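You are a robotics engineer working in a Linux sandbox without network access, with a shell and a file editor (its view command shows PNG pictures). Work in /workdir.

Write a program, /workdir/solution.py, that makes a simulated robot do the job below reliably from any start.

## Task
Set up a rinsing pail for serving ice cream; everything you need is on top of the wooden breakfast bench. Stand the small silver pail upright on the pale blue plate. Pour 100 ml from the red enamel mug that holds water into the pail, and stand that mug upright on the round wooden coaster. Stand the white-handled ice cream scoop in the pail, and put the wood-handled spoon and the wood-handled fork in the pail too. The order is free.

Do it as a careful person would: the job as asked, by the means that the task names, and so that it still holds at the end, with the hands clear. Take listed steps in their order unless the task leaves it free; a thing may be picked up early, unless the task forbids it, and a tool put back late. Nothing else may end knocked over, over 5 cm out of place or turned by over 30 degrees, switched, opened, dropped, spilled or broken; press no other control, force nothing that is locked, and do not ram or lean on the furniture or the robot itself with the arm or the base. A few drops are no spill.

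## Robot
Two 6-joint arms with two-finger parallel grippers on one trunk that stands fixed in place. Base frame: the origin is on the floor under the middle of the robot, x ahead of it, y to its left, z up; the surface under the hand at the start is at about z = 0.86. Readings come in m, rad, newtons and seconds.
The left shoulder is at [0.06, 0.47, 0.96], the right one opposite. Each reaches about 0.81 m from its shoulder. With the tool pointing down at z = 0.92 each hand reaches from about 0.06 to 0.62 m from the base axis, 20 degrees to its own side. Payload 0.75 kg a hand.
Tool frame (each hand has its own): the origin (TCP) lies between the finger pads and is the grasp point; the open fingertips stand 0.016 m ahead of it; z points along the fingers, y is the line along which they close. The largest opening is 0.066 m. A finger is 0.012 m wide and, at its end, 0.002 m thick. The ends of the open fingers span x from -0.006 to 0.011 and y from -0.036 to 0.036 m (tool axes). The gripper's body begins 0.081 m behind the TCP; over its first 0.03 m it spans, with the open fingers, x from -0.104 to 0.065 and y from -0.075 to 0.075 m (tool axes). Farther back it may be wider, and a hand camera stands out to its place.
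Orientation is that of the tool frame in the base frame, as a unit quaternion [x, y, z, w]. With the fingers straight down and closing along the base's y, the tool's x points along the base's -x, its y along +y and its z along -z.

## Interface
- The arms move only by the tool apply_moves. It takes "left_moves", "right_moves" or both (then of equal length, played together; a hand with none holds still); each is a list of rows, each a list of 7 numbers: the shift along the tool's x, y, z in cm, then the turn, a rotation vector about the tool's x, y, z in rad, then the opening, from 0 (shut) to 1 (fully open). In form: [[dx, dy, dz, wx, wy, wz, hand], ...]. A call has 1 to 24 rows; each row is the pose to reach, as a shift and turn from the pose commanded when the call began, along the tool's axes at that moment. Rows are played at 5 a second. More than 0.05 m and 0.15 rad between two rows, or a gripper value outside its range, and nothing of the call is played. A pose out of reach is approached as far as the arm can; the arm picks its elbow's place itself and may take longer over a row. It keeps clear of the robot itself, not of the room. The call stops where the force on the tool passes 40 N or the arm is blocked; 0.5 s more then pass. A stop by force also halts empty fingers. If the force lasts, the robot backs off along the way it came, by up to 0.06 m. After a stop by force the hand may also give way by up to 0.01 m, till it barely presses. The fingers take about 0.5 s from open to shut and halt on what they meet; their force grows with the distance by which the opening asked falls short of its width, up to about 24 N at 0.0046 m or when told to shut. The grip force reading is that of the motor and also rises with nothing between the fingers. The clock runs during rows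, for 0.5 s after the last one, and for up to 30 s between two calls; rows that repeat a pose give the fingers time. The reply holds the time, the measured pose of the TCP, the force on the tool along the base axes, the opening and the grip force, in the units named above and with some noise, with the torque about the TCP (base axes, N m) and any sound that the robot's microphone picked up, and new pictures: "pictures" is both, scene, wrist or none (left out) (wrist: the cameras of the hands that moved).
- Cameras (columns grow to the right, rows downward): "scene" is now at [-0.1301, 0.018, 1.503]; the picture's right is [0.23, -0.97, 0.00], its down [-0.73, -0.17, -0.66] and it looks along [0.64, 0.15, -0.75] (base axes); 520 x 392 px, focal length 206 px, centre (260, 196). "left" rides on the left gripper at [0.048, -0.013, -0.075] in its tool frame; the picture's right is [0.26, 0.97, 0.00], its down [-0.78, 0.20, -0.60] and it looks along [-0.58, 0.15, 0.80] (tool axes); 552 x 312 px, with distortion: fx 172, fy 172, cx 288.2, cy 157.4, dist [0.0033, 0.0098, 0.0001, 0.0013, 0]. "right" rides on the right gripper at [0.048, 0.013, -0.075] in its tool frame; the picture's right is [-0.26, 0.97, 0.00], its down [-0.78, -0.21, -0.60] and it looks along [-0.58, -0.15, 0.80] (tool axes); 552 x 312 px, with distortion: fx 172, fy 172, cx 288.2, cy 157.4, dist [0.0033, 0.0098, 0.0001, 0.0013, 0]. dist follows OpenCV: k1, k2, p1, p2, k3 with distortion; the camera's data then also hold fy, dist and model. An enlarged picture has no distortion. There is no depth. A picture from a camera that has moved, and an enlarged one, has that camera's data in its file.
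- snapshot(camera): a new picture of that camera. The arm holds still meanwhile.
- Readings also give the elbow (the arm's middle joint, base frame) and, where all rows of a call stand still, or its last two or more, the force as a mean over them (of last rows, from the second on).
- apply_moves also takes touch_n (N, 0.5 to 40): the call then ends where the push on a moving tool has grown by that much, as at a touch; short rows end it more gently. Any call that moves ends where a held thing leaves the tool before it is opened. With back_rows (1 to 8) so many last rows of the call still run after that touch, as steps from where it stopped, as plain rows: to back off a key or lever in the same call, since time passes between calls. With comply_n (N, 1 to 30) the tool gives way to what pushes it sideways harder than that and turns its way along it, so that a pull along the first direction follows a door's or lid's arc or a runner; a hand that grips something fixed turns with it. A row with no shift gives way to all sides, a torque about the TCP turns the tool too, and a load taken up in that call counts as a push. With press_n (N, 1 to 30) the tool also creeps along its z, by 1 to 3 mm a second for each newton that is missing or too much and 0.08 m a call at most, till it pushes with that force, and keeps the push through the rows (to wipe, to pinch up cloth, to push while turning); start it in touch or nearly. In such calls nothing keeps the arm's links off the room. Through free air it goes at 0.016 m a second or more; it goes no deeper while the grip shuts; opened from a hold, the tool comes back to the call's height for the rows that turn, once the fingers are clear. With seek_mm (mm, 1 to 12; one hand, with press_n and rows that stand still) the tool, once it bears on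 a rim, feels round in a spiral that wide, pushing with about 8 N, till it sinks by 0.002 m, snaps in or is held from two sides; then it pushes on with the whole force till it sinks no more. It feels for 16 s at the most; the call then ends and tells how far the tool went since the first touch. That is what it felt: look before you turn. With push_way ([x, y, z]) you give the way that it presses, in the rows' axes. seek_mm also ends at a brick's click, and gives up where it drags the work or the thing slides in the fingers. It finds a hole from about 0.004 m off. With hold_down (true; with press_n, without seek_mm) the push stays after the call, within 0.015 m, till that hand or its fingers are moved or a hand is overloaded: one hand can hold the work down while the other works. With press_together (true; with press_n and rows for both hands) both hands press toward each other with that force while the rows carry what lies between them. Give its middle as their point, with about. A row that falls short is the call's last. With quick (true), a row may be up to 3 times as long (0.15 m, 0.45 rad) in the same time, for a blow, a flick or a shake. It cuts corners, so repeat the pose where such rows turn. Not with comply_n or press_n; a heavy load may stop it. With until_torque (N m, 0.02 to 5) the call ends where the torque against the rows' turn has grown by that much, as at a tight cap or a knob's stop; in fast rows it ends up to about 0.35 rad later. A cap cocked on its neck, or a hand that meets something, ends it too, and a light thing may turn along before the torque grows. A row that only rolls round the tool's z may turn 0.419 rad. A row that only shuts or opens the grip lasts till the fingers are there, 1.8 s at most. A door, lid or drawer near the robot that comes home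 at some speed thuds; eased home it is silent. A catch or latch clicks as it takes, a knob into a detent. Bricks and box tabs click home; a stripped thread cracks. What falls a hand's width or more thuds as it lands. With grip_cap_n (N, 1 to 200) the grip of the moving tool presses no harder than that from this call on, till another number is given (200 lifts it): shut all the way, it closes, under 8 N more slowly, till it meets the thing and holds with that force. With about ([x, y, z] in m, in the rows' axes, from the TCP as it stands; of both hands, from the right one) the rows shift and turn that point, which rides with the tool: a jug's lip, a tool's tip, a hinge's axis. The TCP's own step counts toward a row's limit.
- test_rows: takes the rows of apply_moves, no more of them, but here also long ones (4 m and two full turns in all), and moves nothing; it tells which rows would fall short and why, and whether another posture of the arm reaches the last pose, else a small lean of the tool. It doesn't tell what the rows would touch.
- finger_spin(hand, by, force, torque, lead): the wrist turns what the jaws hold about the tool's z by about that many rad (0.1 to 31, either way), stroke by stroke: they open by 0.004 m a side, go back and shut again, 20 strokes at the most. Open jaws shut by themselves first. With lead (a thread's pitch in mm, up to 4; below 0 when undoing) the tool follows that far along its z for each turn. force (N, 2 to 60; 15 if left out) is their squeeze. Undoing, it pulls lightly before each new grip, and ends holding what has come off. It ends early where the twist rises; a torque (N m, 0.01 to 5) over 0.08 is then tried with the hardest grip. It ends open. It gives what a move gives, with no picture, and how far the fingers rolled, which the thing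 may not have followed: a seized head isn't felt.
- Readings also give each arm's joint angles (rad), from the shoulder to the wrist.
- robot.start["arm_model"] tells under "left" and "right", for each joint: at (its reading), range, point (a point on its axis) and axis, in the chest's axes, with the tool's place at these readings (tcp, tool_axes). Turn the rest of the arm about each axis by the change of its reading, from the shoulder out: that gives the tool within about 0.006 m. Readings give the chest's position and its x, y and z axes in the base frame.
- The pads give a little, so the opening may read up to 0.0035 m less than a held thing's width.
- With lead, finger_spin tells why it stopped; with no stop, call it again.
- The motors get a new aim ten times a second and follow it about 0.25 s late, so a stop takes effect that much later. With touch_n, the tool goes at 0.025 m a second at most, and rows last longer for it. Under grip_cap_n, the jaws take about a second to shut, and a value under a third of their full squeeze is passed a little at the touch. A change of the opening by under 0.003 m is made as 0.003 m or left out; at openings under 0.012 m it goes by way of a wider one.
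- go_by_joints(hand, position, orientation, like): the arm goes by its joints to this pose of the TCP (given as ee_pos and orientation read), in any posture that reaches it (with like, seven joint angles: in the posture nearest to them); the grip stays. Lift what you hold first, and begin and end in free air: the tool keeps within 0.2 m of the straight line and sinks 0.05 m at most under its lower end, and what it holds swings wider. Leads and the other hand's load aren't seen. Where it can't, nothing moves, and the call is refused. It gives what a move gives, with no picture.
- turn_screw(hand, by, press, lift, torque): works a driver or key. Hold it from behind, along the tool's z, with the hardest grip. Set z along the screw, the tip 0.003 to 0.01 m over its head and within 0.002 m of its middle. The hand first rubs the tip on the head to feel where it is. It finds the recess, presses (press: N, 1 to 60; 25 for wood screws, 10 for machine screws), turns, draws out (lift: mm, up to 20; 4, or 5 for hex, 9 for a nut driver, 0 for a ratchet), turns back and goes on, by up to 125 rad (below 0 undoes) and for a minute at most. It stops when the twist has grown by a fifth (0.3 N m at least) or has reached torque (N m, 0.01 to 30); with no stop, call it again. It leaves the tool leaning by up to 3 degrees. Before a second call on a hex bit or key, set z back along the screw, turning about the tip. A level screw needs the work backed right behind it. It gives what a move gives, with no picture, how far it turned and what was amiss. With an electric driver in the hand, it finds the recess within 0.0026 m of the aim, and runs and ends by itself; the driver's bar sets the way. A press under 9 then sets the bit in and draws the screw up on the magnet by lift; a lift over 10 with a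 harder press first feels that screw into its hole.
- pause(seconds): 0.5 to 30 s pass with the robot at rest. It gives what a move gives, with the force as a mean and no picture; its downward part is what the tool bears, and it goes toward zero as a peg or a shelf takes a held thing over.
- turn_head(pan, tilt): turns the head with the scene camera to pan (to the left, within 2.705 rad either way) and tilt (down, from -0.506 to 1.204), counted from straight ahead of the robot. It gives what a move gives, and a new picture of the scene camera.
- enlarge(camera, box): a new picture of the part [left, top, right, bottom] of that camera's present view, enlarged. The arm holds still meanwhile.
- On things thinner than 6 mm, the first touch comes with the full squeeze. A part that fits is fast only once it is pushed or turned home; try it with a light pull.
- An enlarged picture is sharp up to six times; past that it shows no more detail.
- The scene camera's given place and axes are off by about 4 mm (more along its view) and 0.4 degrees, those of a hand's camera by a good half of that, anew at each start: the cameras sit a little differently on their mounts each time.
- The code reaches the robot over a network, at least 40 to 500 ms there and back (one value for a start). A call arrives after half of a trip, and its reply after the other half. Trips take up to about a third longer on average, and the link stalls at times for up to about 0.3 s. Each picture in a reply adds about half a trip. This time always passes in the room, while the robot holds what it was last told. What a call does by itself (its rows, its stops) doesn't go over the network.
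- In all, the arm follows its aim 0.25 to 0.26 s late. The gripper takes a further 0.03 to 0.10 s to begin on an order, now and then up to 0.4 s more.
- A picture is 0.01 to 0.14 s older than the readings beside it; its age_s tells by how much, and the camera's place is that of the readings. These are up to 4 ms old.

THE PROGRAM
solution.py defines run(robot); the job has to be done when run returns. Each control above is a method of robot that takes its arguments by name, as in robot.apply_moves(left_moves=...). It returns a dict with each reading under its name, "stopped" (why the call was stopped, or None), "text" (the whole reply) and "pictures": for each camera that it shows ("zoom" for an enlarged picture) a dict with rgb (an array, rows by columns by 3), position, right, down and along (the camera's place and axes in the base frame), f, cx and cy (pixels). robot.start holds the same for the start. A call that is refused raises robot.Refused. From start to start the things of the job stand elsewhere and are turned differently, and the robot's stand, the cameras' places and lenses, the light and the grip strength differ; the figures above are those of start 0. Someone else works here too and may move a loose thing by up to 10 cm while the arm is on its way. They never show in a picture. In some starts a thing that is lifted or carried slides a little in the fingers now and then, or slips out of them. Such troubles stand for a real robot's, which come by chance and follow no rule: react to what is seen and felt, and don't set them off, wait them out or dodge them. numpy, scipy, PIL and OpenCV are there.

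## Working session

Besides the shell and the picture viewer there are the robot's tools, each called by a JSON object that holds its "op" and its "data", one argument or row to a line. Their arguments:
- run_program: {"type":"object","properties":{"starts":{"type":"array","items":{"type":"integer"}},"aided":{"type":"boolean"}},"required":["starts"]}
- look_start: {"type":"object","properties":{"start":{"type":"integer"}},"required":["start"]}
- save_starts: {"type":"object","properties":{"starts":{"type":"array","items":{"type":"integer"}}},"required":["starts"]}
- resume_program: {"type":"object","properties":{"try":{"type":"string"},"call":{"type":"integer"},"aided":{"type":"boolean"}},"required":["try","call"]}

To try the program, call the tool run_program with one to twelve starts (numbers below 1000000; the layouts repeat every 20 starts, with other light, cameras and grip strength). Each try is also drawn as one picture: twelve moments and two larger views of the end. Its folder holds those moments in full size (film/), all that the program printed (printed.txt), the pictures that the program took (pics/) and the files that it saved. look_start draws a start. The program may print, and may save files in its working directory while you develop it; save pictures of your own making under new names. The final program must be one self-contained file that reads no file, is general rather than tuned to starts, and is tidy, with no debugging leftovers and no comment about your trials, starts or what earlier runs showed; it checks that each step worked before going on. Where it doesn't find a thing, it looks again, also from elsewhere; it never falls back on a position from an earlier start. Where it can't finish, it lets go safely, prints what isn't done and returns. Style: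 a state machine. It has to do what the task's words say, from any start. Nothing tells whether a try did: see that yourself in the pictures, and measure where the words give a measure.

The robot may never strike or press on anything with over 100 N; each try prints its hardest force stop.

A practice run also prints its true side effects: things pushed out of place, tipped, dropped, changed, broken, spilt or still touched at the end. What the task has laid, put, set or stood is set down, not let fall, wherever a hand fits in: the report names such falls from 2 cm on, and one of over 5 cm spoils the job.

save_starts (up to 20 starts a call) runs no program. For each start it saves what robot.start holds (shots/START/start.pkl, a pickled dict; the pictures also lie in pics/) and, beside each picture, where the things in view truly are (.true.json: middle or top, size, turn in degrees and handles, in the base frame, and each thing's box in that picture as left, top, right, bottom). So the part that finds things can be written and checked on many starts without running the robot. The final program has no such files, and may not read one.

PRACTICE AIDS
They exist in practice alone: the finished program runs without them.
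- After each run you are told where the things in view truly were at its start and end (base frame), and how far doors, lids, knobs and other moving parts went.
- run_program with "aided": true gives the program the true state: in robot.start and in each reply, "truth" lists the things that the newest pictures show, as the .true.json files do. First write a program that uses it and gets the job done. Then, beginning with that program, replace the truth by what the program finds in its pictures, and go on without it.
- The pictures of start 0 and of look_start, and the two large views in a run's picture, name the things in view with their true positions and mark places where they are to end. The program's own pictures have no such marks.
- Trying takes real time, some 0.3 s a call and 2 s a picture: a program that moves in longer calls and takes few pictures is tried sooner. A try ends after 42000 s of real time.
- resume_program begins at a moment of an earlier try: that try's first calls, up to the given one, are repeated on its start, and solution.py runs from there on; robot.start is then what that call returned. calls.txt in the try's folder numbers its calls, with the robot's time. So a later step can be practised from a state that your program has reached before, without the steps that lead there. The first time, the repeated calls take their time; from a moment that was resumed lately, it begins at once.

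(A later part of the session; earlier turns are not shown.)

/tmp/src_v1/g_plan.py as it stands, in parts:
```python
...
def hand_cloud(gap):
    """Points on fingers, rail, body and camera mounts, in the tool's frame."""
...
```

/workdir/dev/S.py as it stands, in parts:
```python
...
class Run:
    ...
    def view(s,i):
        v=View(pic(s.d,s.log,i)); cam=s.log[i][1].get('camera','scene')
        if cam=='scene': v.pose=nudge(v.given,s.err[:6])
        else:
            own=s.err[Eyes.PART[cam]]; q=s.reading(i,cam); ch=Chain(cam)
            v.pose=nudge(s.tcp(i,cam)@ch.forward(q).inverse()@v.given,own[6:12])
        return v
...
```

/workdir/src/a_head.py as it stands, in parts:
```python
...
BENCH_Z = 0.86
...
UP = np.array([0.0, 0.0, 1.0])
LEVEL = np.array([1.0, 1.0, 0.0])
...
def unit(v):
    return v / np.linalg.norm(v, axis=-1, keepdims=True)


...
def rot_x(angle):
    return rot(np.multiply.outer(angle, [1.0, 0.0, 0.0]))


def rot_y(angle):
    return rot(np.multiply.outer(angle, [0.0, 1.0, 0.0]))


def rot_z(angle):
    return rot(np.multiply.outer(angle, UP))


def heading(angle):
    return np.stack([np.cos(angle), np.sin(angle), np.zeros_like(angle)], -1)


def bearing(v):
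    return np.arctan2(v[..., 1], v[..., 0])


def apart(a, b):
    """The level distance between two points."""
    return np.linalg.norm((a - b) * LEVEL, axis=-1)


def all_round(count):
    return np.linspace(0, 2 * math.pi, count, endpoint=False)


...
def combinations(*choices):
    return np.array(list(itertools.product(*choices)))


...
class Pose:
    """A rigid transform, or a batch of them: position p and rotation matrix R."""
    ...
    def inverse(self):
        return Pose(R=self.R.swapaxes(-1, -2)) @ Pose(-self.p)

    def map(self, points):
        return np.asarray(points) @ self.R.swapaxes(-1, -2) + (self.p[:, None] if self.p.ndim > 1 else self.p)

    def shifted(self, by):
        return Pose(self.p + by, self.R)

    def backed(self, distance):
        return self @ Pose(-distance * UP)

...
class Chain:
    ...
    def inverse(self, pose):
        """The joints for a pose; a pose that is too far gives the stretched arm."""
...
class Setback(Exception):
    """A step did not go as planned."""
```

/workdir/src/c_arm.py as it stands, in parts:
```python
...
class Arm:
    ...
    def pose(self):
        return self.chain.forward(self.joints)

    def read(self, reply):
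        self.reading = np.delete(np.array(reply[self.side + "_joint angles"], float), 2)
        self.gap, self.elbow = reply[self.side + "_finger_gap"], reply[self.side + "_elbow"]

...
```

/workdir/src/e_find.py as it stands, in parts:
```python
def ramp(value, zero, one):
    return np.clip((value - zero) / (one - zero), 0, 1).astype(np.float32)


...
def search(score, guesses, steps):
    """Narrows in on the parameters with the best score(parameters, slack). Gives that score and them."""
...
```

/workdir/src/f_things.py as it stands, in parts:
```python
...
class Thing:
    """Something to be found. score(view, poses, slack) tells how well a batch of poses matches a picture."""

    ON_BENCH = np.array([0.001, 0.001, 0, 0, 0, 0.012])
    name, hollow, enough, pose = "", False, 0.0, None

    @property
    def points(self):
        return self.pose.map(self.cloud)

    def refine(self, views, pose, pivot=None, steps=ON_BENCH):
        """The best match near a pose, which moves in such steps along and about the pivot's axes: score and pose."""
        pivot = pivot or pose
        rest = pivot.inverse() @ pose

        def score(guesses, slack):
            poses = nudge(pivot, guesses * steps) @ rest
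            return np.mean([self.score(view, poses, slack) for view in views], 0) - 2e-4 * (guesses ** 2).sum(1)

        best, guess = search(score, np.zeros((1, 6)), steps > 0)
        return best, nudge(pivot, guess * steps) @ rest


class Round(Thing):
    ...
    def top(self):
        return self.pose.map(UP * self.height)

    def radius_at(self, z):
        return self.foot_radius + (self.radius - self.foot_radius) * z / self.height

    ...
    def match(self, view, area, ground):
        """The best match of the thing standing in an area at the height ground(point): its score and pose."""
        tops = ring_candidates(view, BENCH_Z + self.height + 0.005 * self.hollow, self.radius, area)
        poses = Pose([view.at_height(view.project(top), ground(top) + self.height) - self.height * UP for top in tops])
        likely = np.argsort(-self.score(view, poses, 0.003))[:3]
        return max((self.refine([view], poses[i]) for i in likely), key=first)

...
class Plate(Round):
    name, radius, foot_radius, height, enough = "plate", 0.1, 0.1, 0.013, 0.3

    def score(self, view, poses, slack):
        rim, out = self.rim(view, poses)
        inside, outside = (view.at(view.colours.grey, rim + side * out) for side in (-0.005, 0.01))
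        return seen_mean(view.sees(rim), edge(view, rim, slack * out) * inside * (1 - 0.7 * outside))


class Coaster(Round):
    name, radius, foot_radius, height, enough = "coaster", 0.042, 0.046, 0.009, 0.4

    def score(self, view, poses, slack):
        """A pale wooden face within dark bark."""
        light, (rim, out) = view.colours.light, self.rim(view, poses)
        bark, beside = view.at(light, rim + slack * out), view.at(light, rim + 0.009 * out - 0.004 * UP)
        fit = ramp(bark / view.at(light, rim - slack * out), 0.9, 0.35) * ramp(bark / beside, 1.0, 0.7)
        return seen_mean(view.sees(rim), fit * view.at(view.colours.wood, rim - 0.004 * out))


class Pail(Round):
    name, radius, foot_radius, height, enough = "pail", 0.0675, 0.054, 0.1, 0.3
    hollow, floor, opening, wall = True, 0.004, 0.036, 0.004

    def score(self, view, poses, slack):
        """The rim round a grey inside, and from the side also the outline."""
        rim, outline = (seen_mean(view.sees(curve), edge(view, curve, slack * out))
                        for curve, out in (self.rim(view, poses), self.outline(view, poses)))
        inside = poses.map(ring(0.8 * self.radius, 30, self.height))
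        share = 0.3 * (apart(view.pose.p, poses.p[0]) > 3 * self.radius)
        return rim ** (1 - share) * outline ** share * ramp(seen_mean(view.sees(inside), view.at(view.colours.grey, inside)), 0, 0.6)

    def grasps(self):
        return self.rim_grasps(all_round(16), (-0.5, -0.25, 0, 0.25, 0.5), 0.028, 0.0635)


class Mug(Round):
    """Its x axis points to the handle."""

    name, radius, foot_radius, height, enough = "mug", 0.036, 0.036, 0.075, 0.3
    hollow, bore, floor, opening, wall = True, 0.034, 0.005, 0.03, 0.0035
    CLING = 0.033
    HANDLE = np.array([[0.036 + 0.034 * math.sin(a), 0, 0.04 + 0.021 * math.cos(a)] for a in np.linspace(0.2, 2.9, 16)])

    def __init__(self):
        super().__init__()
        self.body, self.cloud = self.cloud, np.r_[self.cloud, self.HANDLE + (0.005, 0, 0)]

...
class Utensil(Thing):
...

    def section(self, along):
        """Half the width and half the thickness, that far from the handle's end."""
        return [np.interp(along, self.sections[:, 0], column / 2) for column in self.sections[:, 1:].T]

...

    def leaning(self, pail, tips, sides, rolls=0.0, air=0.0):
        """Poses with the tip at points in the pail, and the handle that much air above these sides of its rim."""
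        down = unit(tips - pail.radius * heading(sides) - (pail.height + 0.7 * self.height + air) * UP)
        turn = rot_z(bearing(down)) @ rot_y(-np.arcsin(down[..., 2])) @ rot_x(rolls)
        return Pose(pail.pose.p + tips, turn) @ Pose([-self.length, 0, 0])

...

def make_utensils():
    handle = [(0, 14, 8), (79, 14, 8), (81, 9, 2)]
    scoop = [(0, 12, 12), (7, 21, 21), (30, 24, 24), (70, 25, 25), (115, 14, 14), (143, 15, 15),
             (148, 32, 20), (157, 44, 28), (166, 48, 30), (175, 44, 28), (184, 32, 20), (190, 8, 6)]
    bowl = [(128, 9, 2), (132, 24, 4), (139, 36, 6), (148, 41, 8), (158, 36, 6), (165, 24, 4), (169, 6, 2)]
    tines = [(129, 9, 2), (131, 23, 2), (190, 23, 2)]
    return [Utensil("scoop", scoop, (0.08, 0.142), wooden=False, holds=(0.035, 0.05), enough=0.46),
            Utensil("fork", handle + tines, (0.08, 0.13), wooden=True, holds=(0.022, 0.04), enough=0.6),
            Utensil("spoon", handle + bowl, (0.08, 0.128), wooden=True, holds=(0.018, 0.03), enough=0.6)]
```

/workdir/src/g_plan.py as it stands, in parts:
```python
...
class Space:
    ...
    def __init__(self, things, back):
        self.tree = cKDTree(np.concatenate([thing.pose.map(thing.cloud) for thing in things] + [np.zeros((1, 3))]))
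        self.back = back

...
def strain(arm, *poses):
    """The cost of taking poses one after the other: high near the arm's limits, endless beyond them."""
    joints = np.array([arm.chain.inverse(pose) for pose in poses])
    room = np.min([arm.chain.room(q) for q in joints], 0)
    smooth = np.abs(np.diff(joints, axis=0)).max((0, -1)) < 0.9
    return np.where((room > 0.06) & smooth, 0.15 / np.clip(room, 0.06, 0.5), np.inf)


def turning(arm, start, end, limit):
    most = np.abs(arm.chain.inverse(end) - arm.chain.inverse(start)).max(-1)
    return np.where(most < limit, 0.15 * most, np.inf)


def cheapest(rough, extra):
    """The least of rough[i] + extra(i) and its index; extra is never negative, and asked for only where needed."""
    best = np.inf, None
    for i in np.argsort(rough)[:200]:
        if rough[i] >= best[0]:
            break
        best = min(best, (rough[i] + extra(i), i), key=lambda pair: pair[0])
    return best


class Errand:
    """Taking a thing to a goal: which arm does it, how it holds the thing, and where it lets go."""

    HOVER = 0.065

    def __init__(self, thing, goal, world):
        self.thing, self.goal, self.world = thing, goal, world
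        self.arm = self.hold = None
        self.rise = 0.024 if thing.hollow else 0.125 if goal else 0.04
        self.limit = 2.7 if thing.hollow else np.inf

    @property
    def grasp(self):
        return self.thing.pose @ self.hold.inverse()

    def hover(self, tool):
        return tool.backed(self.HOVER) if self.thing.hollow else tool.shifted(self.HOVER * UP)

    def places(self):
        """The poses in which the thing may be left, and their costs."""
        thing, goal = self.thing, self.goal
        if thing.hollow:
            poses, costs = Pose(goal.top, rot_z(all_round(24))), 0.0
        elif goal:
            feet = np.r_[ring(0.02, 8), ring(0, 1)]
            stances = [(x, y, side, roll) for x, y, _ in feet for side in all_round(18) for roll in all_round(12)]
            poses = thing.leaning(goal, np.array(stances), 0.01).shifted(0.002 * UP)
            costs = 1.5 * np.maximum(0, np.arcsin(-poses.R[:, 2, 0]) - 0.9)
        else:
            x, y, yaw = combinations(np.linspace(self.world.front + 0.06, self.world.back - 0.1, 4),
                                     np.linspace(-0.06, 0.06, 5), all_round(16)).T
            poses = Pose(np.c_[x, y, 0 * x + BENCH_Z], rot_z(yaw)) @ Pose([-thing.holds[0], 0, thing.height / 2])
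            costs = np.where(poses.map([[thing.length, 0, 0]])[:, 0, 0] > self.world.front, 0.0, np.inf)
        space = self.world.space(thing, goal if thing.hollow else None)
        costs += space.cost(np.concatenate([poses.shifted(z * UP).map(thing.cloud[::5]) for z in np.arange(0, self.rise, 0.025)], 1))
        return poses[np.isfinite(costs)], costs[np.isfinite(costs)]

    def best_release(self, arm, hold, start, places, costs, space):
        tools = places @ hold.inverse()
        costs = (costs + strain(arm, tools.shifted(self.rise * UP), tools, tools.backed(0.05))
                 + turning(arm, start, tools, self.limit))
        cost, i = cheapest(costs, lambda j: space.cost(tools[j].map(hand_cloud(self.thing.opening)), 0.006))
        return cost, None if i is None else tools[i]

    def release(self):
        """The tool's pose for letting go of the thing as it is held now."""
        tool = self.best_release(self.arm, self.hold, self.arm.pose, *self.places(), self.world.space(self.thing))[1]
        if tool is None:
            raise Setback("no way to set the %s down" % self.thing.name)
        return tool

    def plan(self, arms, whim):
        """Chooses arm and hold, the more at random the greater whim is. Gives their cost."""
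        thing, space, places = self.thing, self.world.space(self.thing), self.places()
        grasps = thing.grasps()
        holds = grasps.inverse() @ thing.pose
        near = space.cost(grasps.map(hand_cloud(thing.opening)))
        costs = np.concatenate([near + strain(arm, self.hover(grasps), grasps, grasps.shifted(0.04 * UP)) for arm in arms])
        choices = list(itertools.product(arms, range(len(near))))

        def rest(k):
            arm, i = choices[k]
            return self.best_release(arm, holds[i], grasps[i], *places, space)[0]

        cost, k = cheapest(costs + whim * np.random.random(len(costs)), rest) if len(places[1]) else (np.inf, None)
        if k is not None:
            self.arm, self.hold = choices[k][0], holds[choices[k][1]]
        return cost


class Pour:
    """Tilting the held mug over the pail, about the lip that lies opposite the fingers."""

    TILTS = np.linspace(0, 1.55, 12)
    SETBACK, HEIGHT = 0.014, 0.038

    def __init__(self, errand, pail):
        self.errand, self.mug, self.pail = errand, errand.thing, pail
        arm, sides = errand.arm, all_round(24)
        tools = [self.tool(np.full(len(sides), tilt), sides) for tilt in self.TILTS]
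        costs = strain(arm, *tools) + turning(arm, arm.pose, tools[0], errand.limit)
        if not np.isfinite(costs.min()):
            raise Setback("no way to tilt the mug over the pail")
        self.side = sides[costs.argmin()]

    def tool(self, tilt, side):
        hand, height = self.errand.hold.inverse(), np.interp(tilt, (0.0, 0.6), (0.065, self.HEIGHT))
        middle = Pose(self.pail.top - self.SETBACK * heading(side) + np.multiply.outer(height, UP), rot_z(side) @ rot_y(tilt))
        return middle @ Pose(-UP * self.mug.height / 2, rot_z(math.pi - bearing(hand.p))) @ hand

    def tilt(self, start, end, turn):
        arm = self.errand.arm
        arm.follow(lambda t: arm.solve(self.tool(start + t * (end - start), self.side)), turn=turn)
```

View /tmp/a.png

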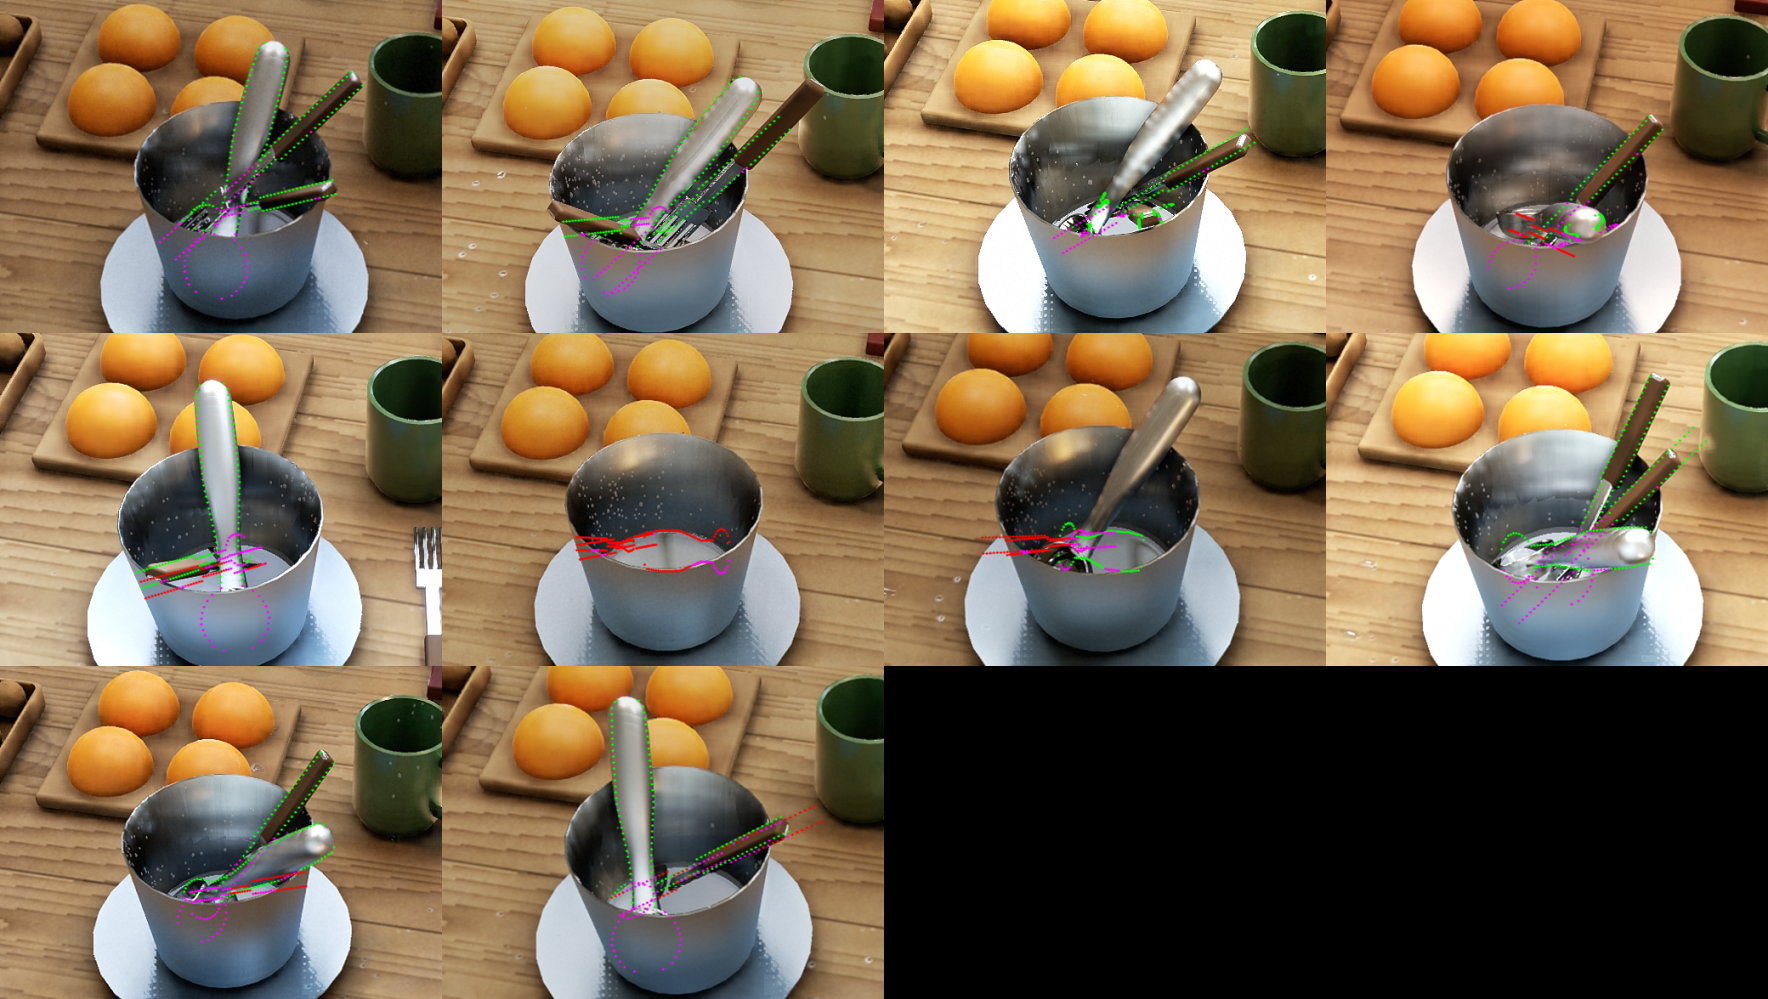

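```bash
cd /workdir && python3 - <<'E'
p='src/f_things.py'; s=open(p).read()
a=s.index('    def leaning('); b=s.index('def make_utensils')
s=s[:a]+'''    def leaning(self, pail, side, skew, out, up=0.0, roll=0.0, air=0.0):
        """Poses in the pail: the handle over a side of the rim, the tip that far out and skew rad from opposite."""
        tips = np.stack(np.broadcast_arrays(-out * np.cos(side + skew), -out * np.sin(side + skew), pail.floor + up), -1)
        down = unit(tips - pail.radius * heading(side) - (pail.height + 0.7 * self.height + air) * UP)
        turn = rot_z(bearing(down)) @ rot_y(-np.arcsin(down[..., 2])) @ rot_x(roll)
        return Pose(pail.pose.p + tips, turn) @ Pose([-self.length, 0, 0])

    def match_inside(self, view, pail):
        """The best match of the thing in the pail, leaning about the way it last did: its score and pose."""
        lean = bearing(-self.pose.R[:, 0])

        def score(guesses, slack):
            poses = self.leaning(pail, *guesses.T)
            broadside = np.linalg.norm(np.cross(poses.R[..., 0], unit(pail.top - view.pose.p)), axis=-1)
            doubt = (guesses - (lean, 0, 0.047, 0)) ** 2 @ (0.1, 0.01, 400, 100)
            return self.score(view, poses, slack) * ramp(broadside, 0, 0.6) - doubt

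        guesses = combinations(lean + np.linspace(-1.2, 1.2, 49), np.linspace(-1.4, 1.4, 15), [0.047], (0, 0.02))
        best, guess = search(score, guesses, (0.015, 0.04, 0.001, 0.002))
        return best, self.leaning(pail, *guess)


'''+s[b:]
s=s.replace('''    def section(self, along):''','''    @property
    def inside(self):
        """Whether it leans in the pail."""
        return self.pose is not None and self.pose.R[2, 0] < -0.3

    def section(self, along):''')
s=s.replace('name, hollow, enough, pose = "", False, 0.0, None','name, hollow, inside, enough, pose = "", False, False, 0.0, None')
s=s.replace('"plate", 0.1, 0.1, 0.013, 0.3','"plate", 0.1, 0.1, 0.013, 0.6').replace('0.046, 0.009, 0.4','0.046, 0.009, 0.28').replace('0.054, 0.1, 0.3','0.054, 0.1, 0.62').replace('0.036, 0.075, 0.3','0.036, 0.075, 0.55')
s=s.replace('enough=0.46','enough=0.38').replace('(0.022, 0.04), enough=0.6','(0.022, 0.04), enough=0.6').replace('(0.018, 0.03), enough=0.6','(0.018, 0.03), enough=0.57')
open(p,'w').write(s)

p='src/g_plan.py'; s=open(p).read()
s=s.replace('thing.pose.map(thing.cloud) for thing in things','thing.points for thing in things').replace('key=lambda pair: pair[0]','key=first')
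a=s.index('class Errand:'); b=s.index('class Pour:')
s=s[:a]+'''class Errand:
    """Standing a vessel on its goal: which arm does it, how it holds the thing, and where it lets go."""

    HOVER, RISE, SLANT = 0.065, 0.024, 0.0

    def __init__(self, thing, goal, world):
        self.thing, self.goal, self.world = thing, goal, world
        self.arm, self.hold, self.cost, self.setbacks = None, None, np.inf, 0
        self.hand = hand_cloud(thing.opening)
        self.limit = 2.7 if thing.hollow else np.inf

    @property
    def grasp(self):
        return self.thing.pose @ self.hold.inverse()

    def hover(self, tool):
        return tool.backed(self.HOVER) if self.thing.hollow else tool.shifted(self.HOVER * UP)

    def entry(self, places):
        """From where, counted from a place, the thing is lowered to it."""
        return self.RISE * UP - self.SLANT * LEVEL * places.R[..., 0]

    def candidates(self):
        """Poses in which the thing may be left, and their own costs."""
        return Pose(self.goal.top, rot_z(all_round(24))), 0.0

    def obstacles(self):
        return self.world.space(self.thing, self.goal)

    def places(self):
        """The candidates that nothing blocks, and their costs."""
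        poses, costs = self.candidates()
        sweep = [poses.shifted(share * self.entry(poses)).map(self.thing.cloud[::3])
                 for share in np.arange(0, 1, 0.015 / self.RISE)]
        costs = costs + 2 * self.obstacles().cost(np.concatenate(sweep, 1))
        return poses[np.isfinite(costs)], costs[np.isfinite(costs)]

    def best_release(self, arm, hold, start, places, costs, space):
        tools = places @ hold.inverse()
        costs = (costs + strain(arm, tools.shifted(self.entry(places)), tools, tools.backed(0.05))
                 + turning(arm, start, tools, self.limit))
        cost, i = cheapest(costs, lambda j: space.cost(tools[j].map(self.hand), 0.006))
        return cost, None if i is None else tools[i]

    def release(self):
        """The tool's pose for letting go of the thing as it is held now; after setbacks, another than the best."""
        places, costs = self.places()
        costs = costs + self.setbacks * np.random.random(len(costs))
        tool = len(costs) and self.best_release(self.arm, self.hold, self.arm.pose, places, costs,
                                                self.world.space(self.thing))[1]
        if not tool:
            raise Setback("there is no way to set the %s down" % self.thing.name)
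        return tool

    def plan(self, arms, whim):
        """Chooses arm and hold, the more at random the greater whim is."""
        thing, space, places = self.thing, self.world.space(self.thing), self.places()
        grasps = thing.grasps()
        holds = grasps.inverse() @ thing.pose
        near = space.cost(np.concatenate([pose.map(self.hand) for pose in (grasps, self.hover(grasps))], 1))
        costs = np.concatenate([near + strain(arm, self.hover(grasps), grasps, grasps.shifted(0.04 * UP)) for arm in arms])
        choices = list(itertools.product(arms, range(len(near))))

        def rest(k):
            arm, i = choices[k]
            return self.best_release(arm, holds[i], grasps[i], *places, space)[0]

        self.cost, k = cheapest(costs + whim * np.random.random(len(costs)), rest) if len(places[1]) else (np.inf, None)
        if k is not None:
            self.arm, self.hold = choices[k][0], holds[choices[k][1]]
        return self


class Insertion(Errand):
    """Leaning a utensil in the pail, beside what is there, and nearly as it will come to rest."""

    RISE, SLANT = 0.125, 0.06
    PREFER = None

    def candidates(self):
        thing, pail = self.thing, self.goal
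        side, skew, out, roll = combinations(all_round(24), np.linspace(-1, 1, 9), (0.037, 0.043), all_round(8)).T
        poses = thing.leaning(pail, side, skew, out, 0.007, roll, 0.012)
        points = poses.shifted(-pail.pose.p).map(thing.cloud[::3])
        room = np.where(points[..., 2] < pail.height / 2, pail.radius_at(points[..., 2]) - apart(points, 0), 1).min(1)
        fits = (room > 0.008) & (points[..., 2].min(1) > pail.floor)
        end_on = ramp(poses.R[..., 0] @ unit(pail.top - self.world.eye), 0.8, 0.95)
        costs = 0.6 * skew ** 2 + 30 * (0.043 - out) + 0.7 * end_on + 0.2 * np.sin(roll) ** 2
        if not thing.wooden and self.PREFER:
            costs += 5 * (1 - np.cos(side - self.PREFER[0])) + 5 * (skew - self.PREFER[1]) ** 2
        return poses[fits], costs[fits]


class Relay(Errand):
    """Setting a thing down on the bench between the arms, for the arm on the goal's side to take it on."""

    RISE = 0.03

    def candidates(self):
        thing, world = self.thing, self.world
        x, y, yaw = combinations(np.linspace(world.front, world.back - 0.06, 8), np.linspace(-0.06, 0.1, 7), all_round(12)).T
        poses = Pose(np.c_[x, y, 0 * x + BENCH_Z], rot_z(yaw))
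        costs = 8 * apart(poses.p, np.array([0.06, math.copysign(0.47, self.goal.top[1]), 0]))
        if not thing.hollow:
            poses = poses @ Pose([-thing.holds[0], 0, thing.height / 2])
        return poses, np.where(poses.map(thing.cloud[::3])[..., 0].min(1) > world.front - 0.02, costs - costs.min(), np.inf)

    def obstacles(self):
        return self.world.space(self.thing)


'''+s[b:]
open(p,'w').write(s)
E
cat dev/lay.py | head -30
```

```text
exec(open('/workdir/dev/S.py').read())
for k in range(20):
    T={o['name']:o for o in json.load(open('/workdir/shots/%d/pics/000_scene.true.json'%k))['things']}
    s='%2d'%k
    for a,b in NAMES.items():
        o=T[b]; s+=' %s %3.0f %3.0f'%(a[:3],o['centre'][0]*100,o['centre'][1]*100)
        if a in('mug','scoop','spoon','fork'): s+=' %4.0f'%np.degrees(wrap(np.radians(o['yaw']+(90 if a in('spoon','fork') else 0))))
        s+=' |'
    print(s)
for n,o in T.items(): print(n,o['centre'],o.get('size'))
```

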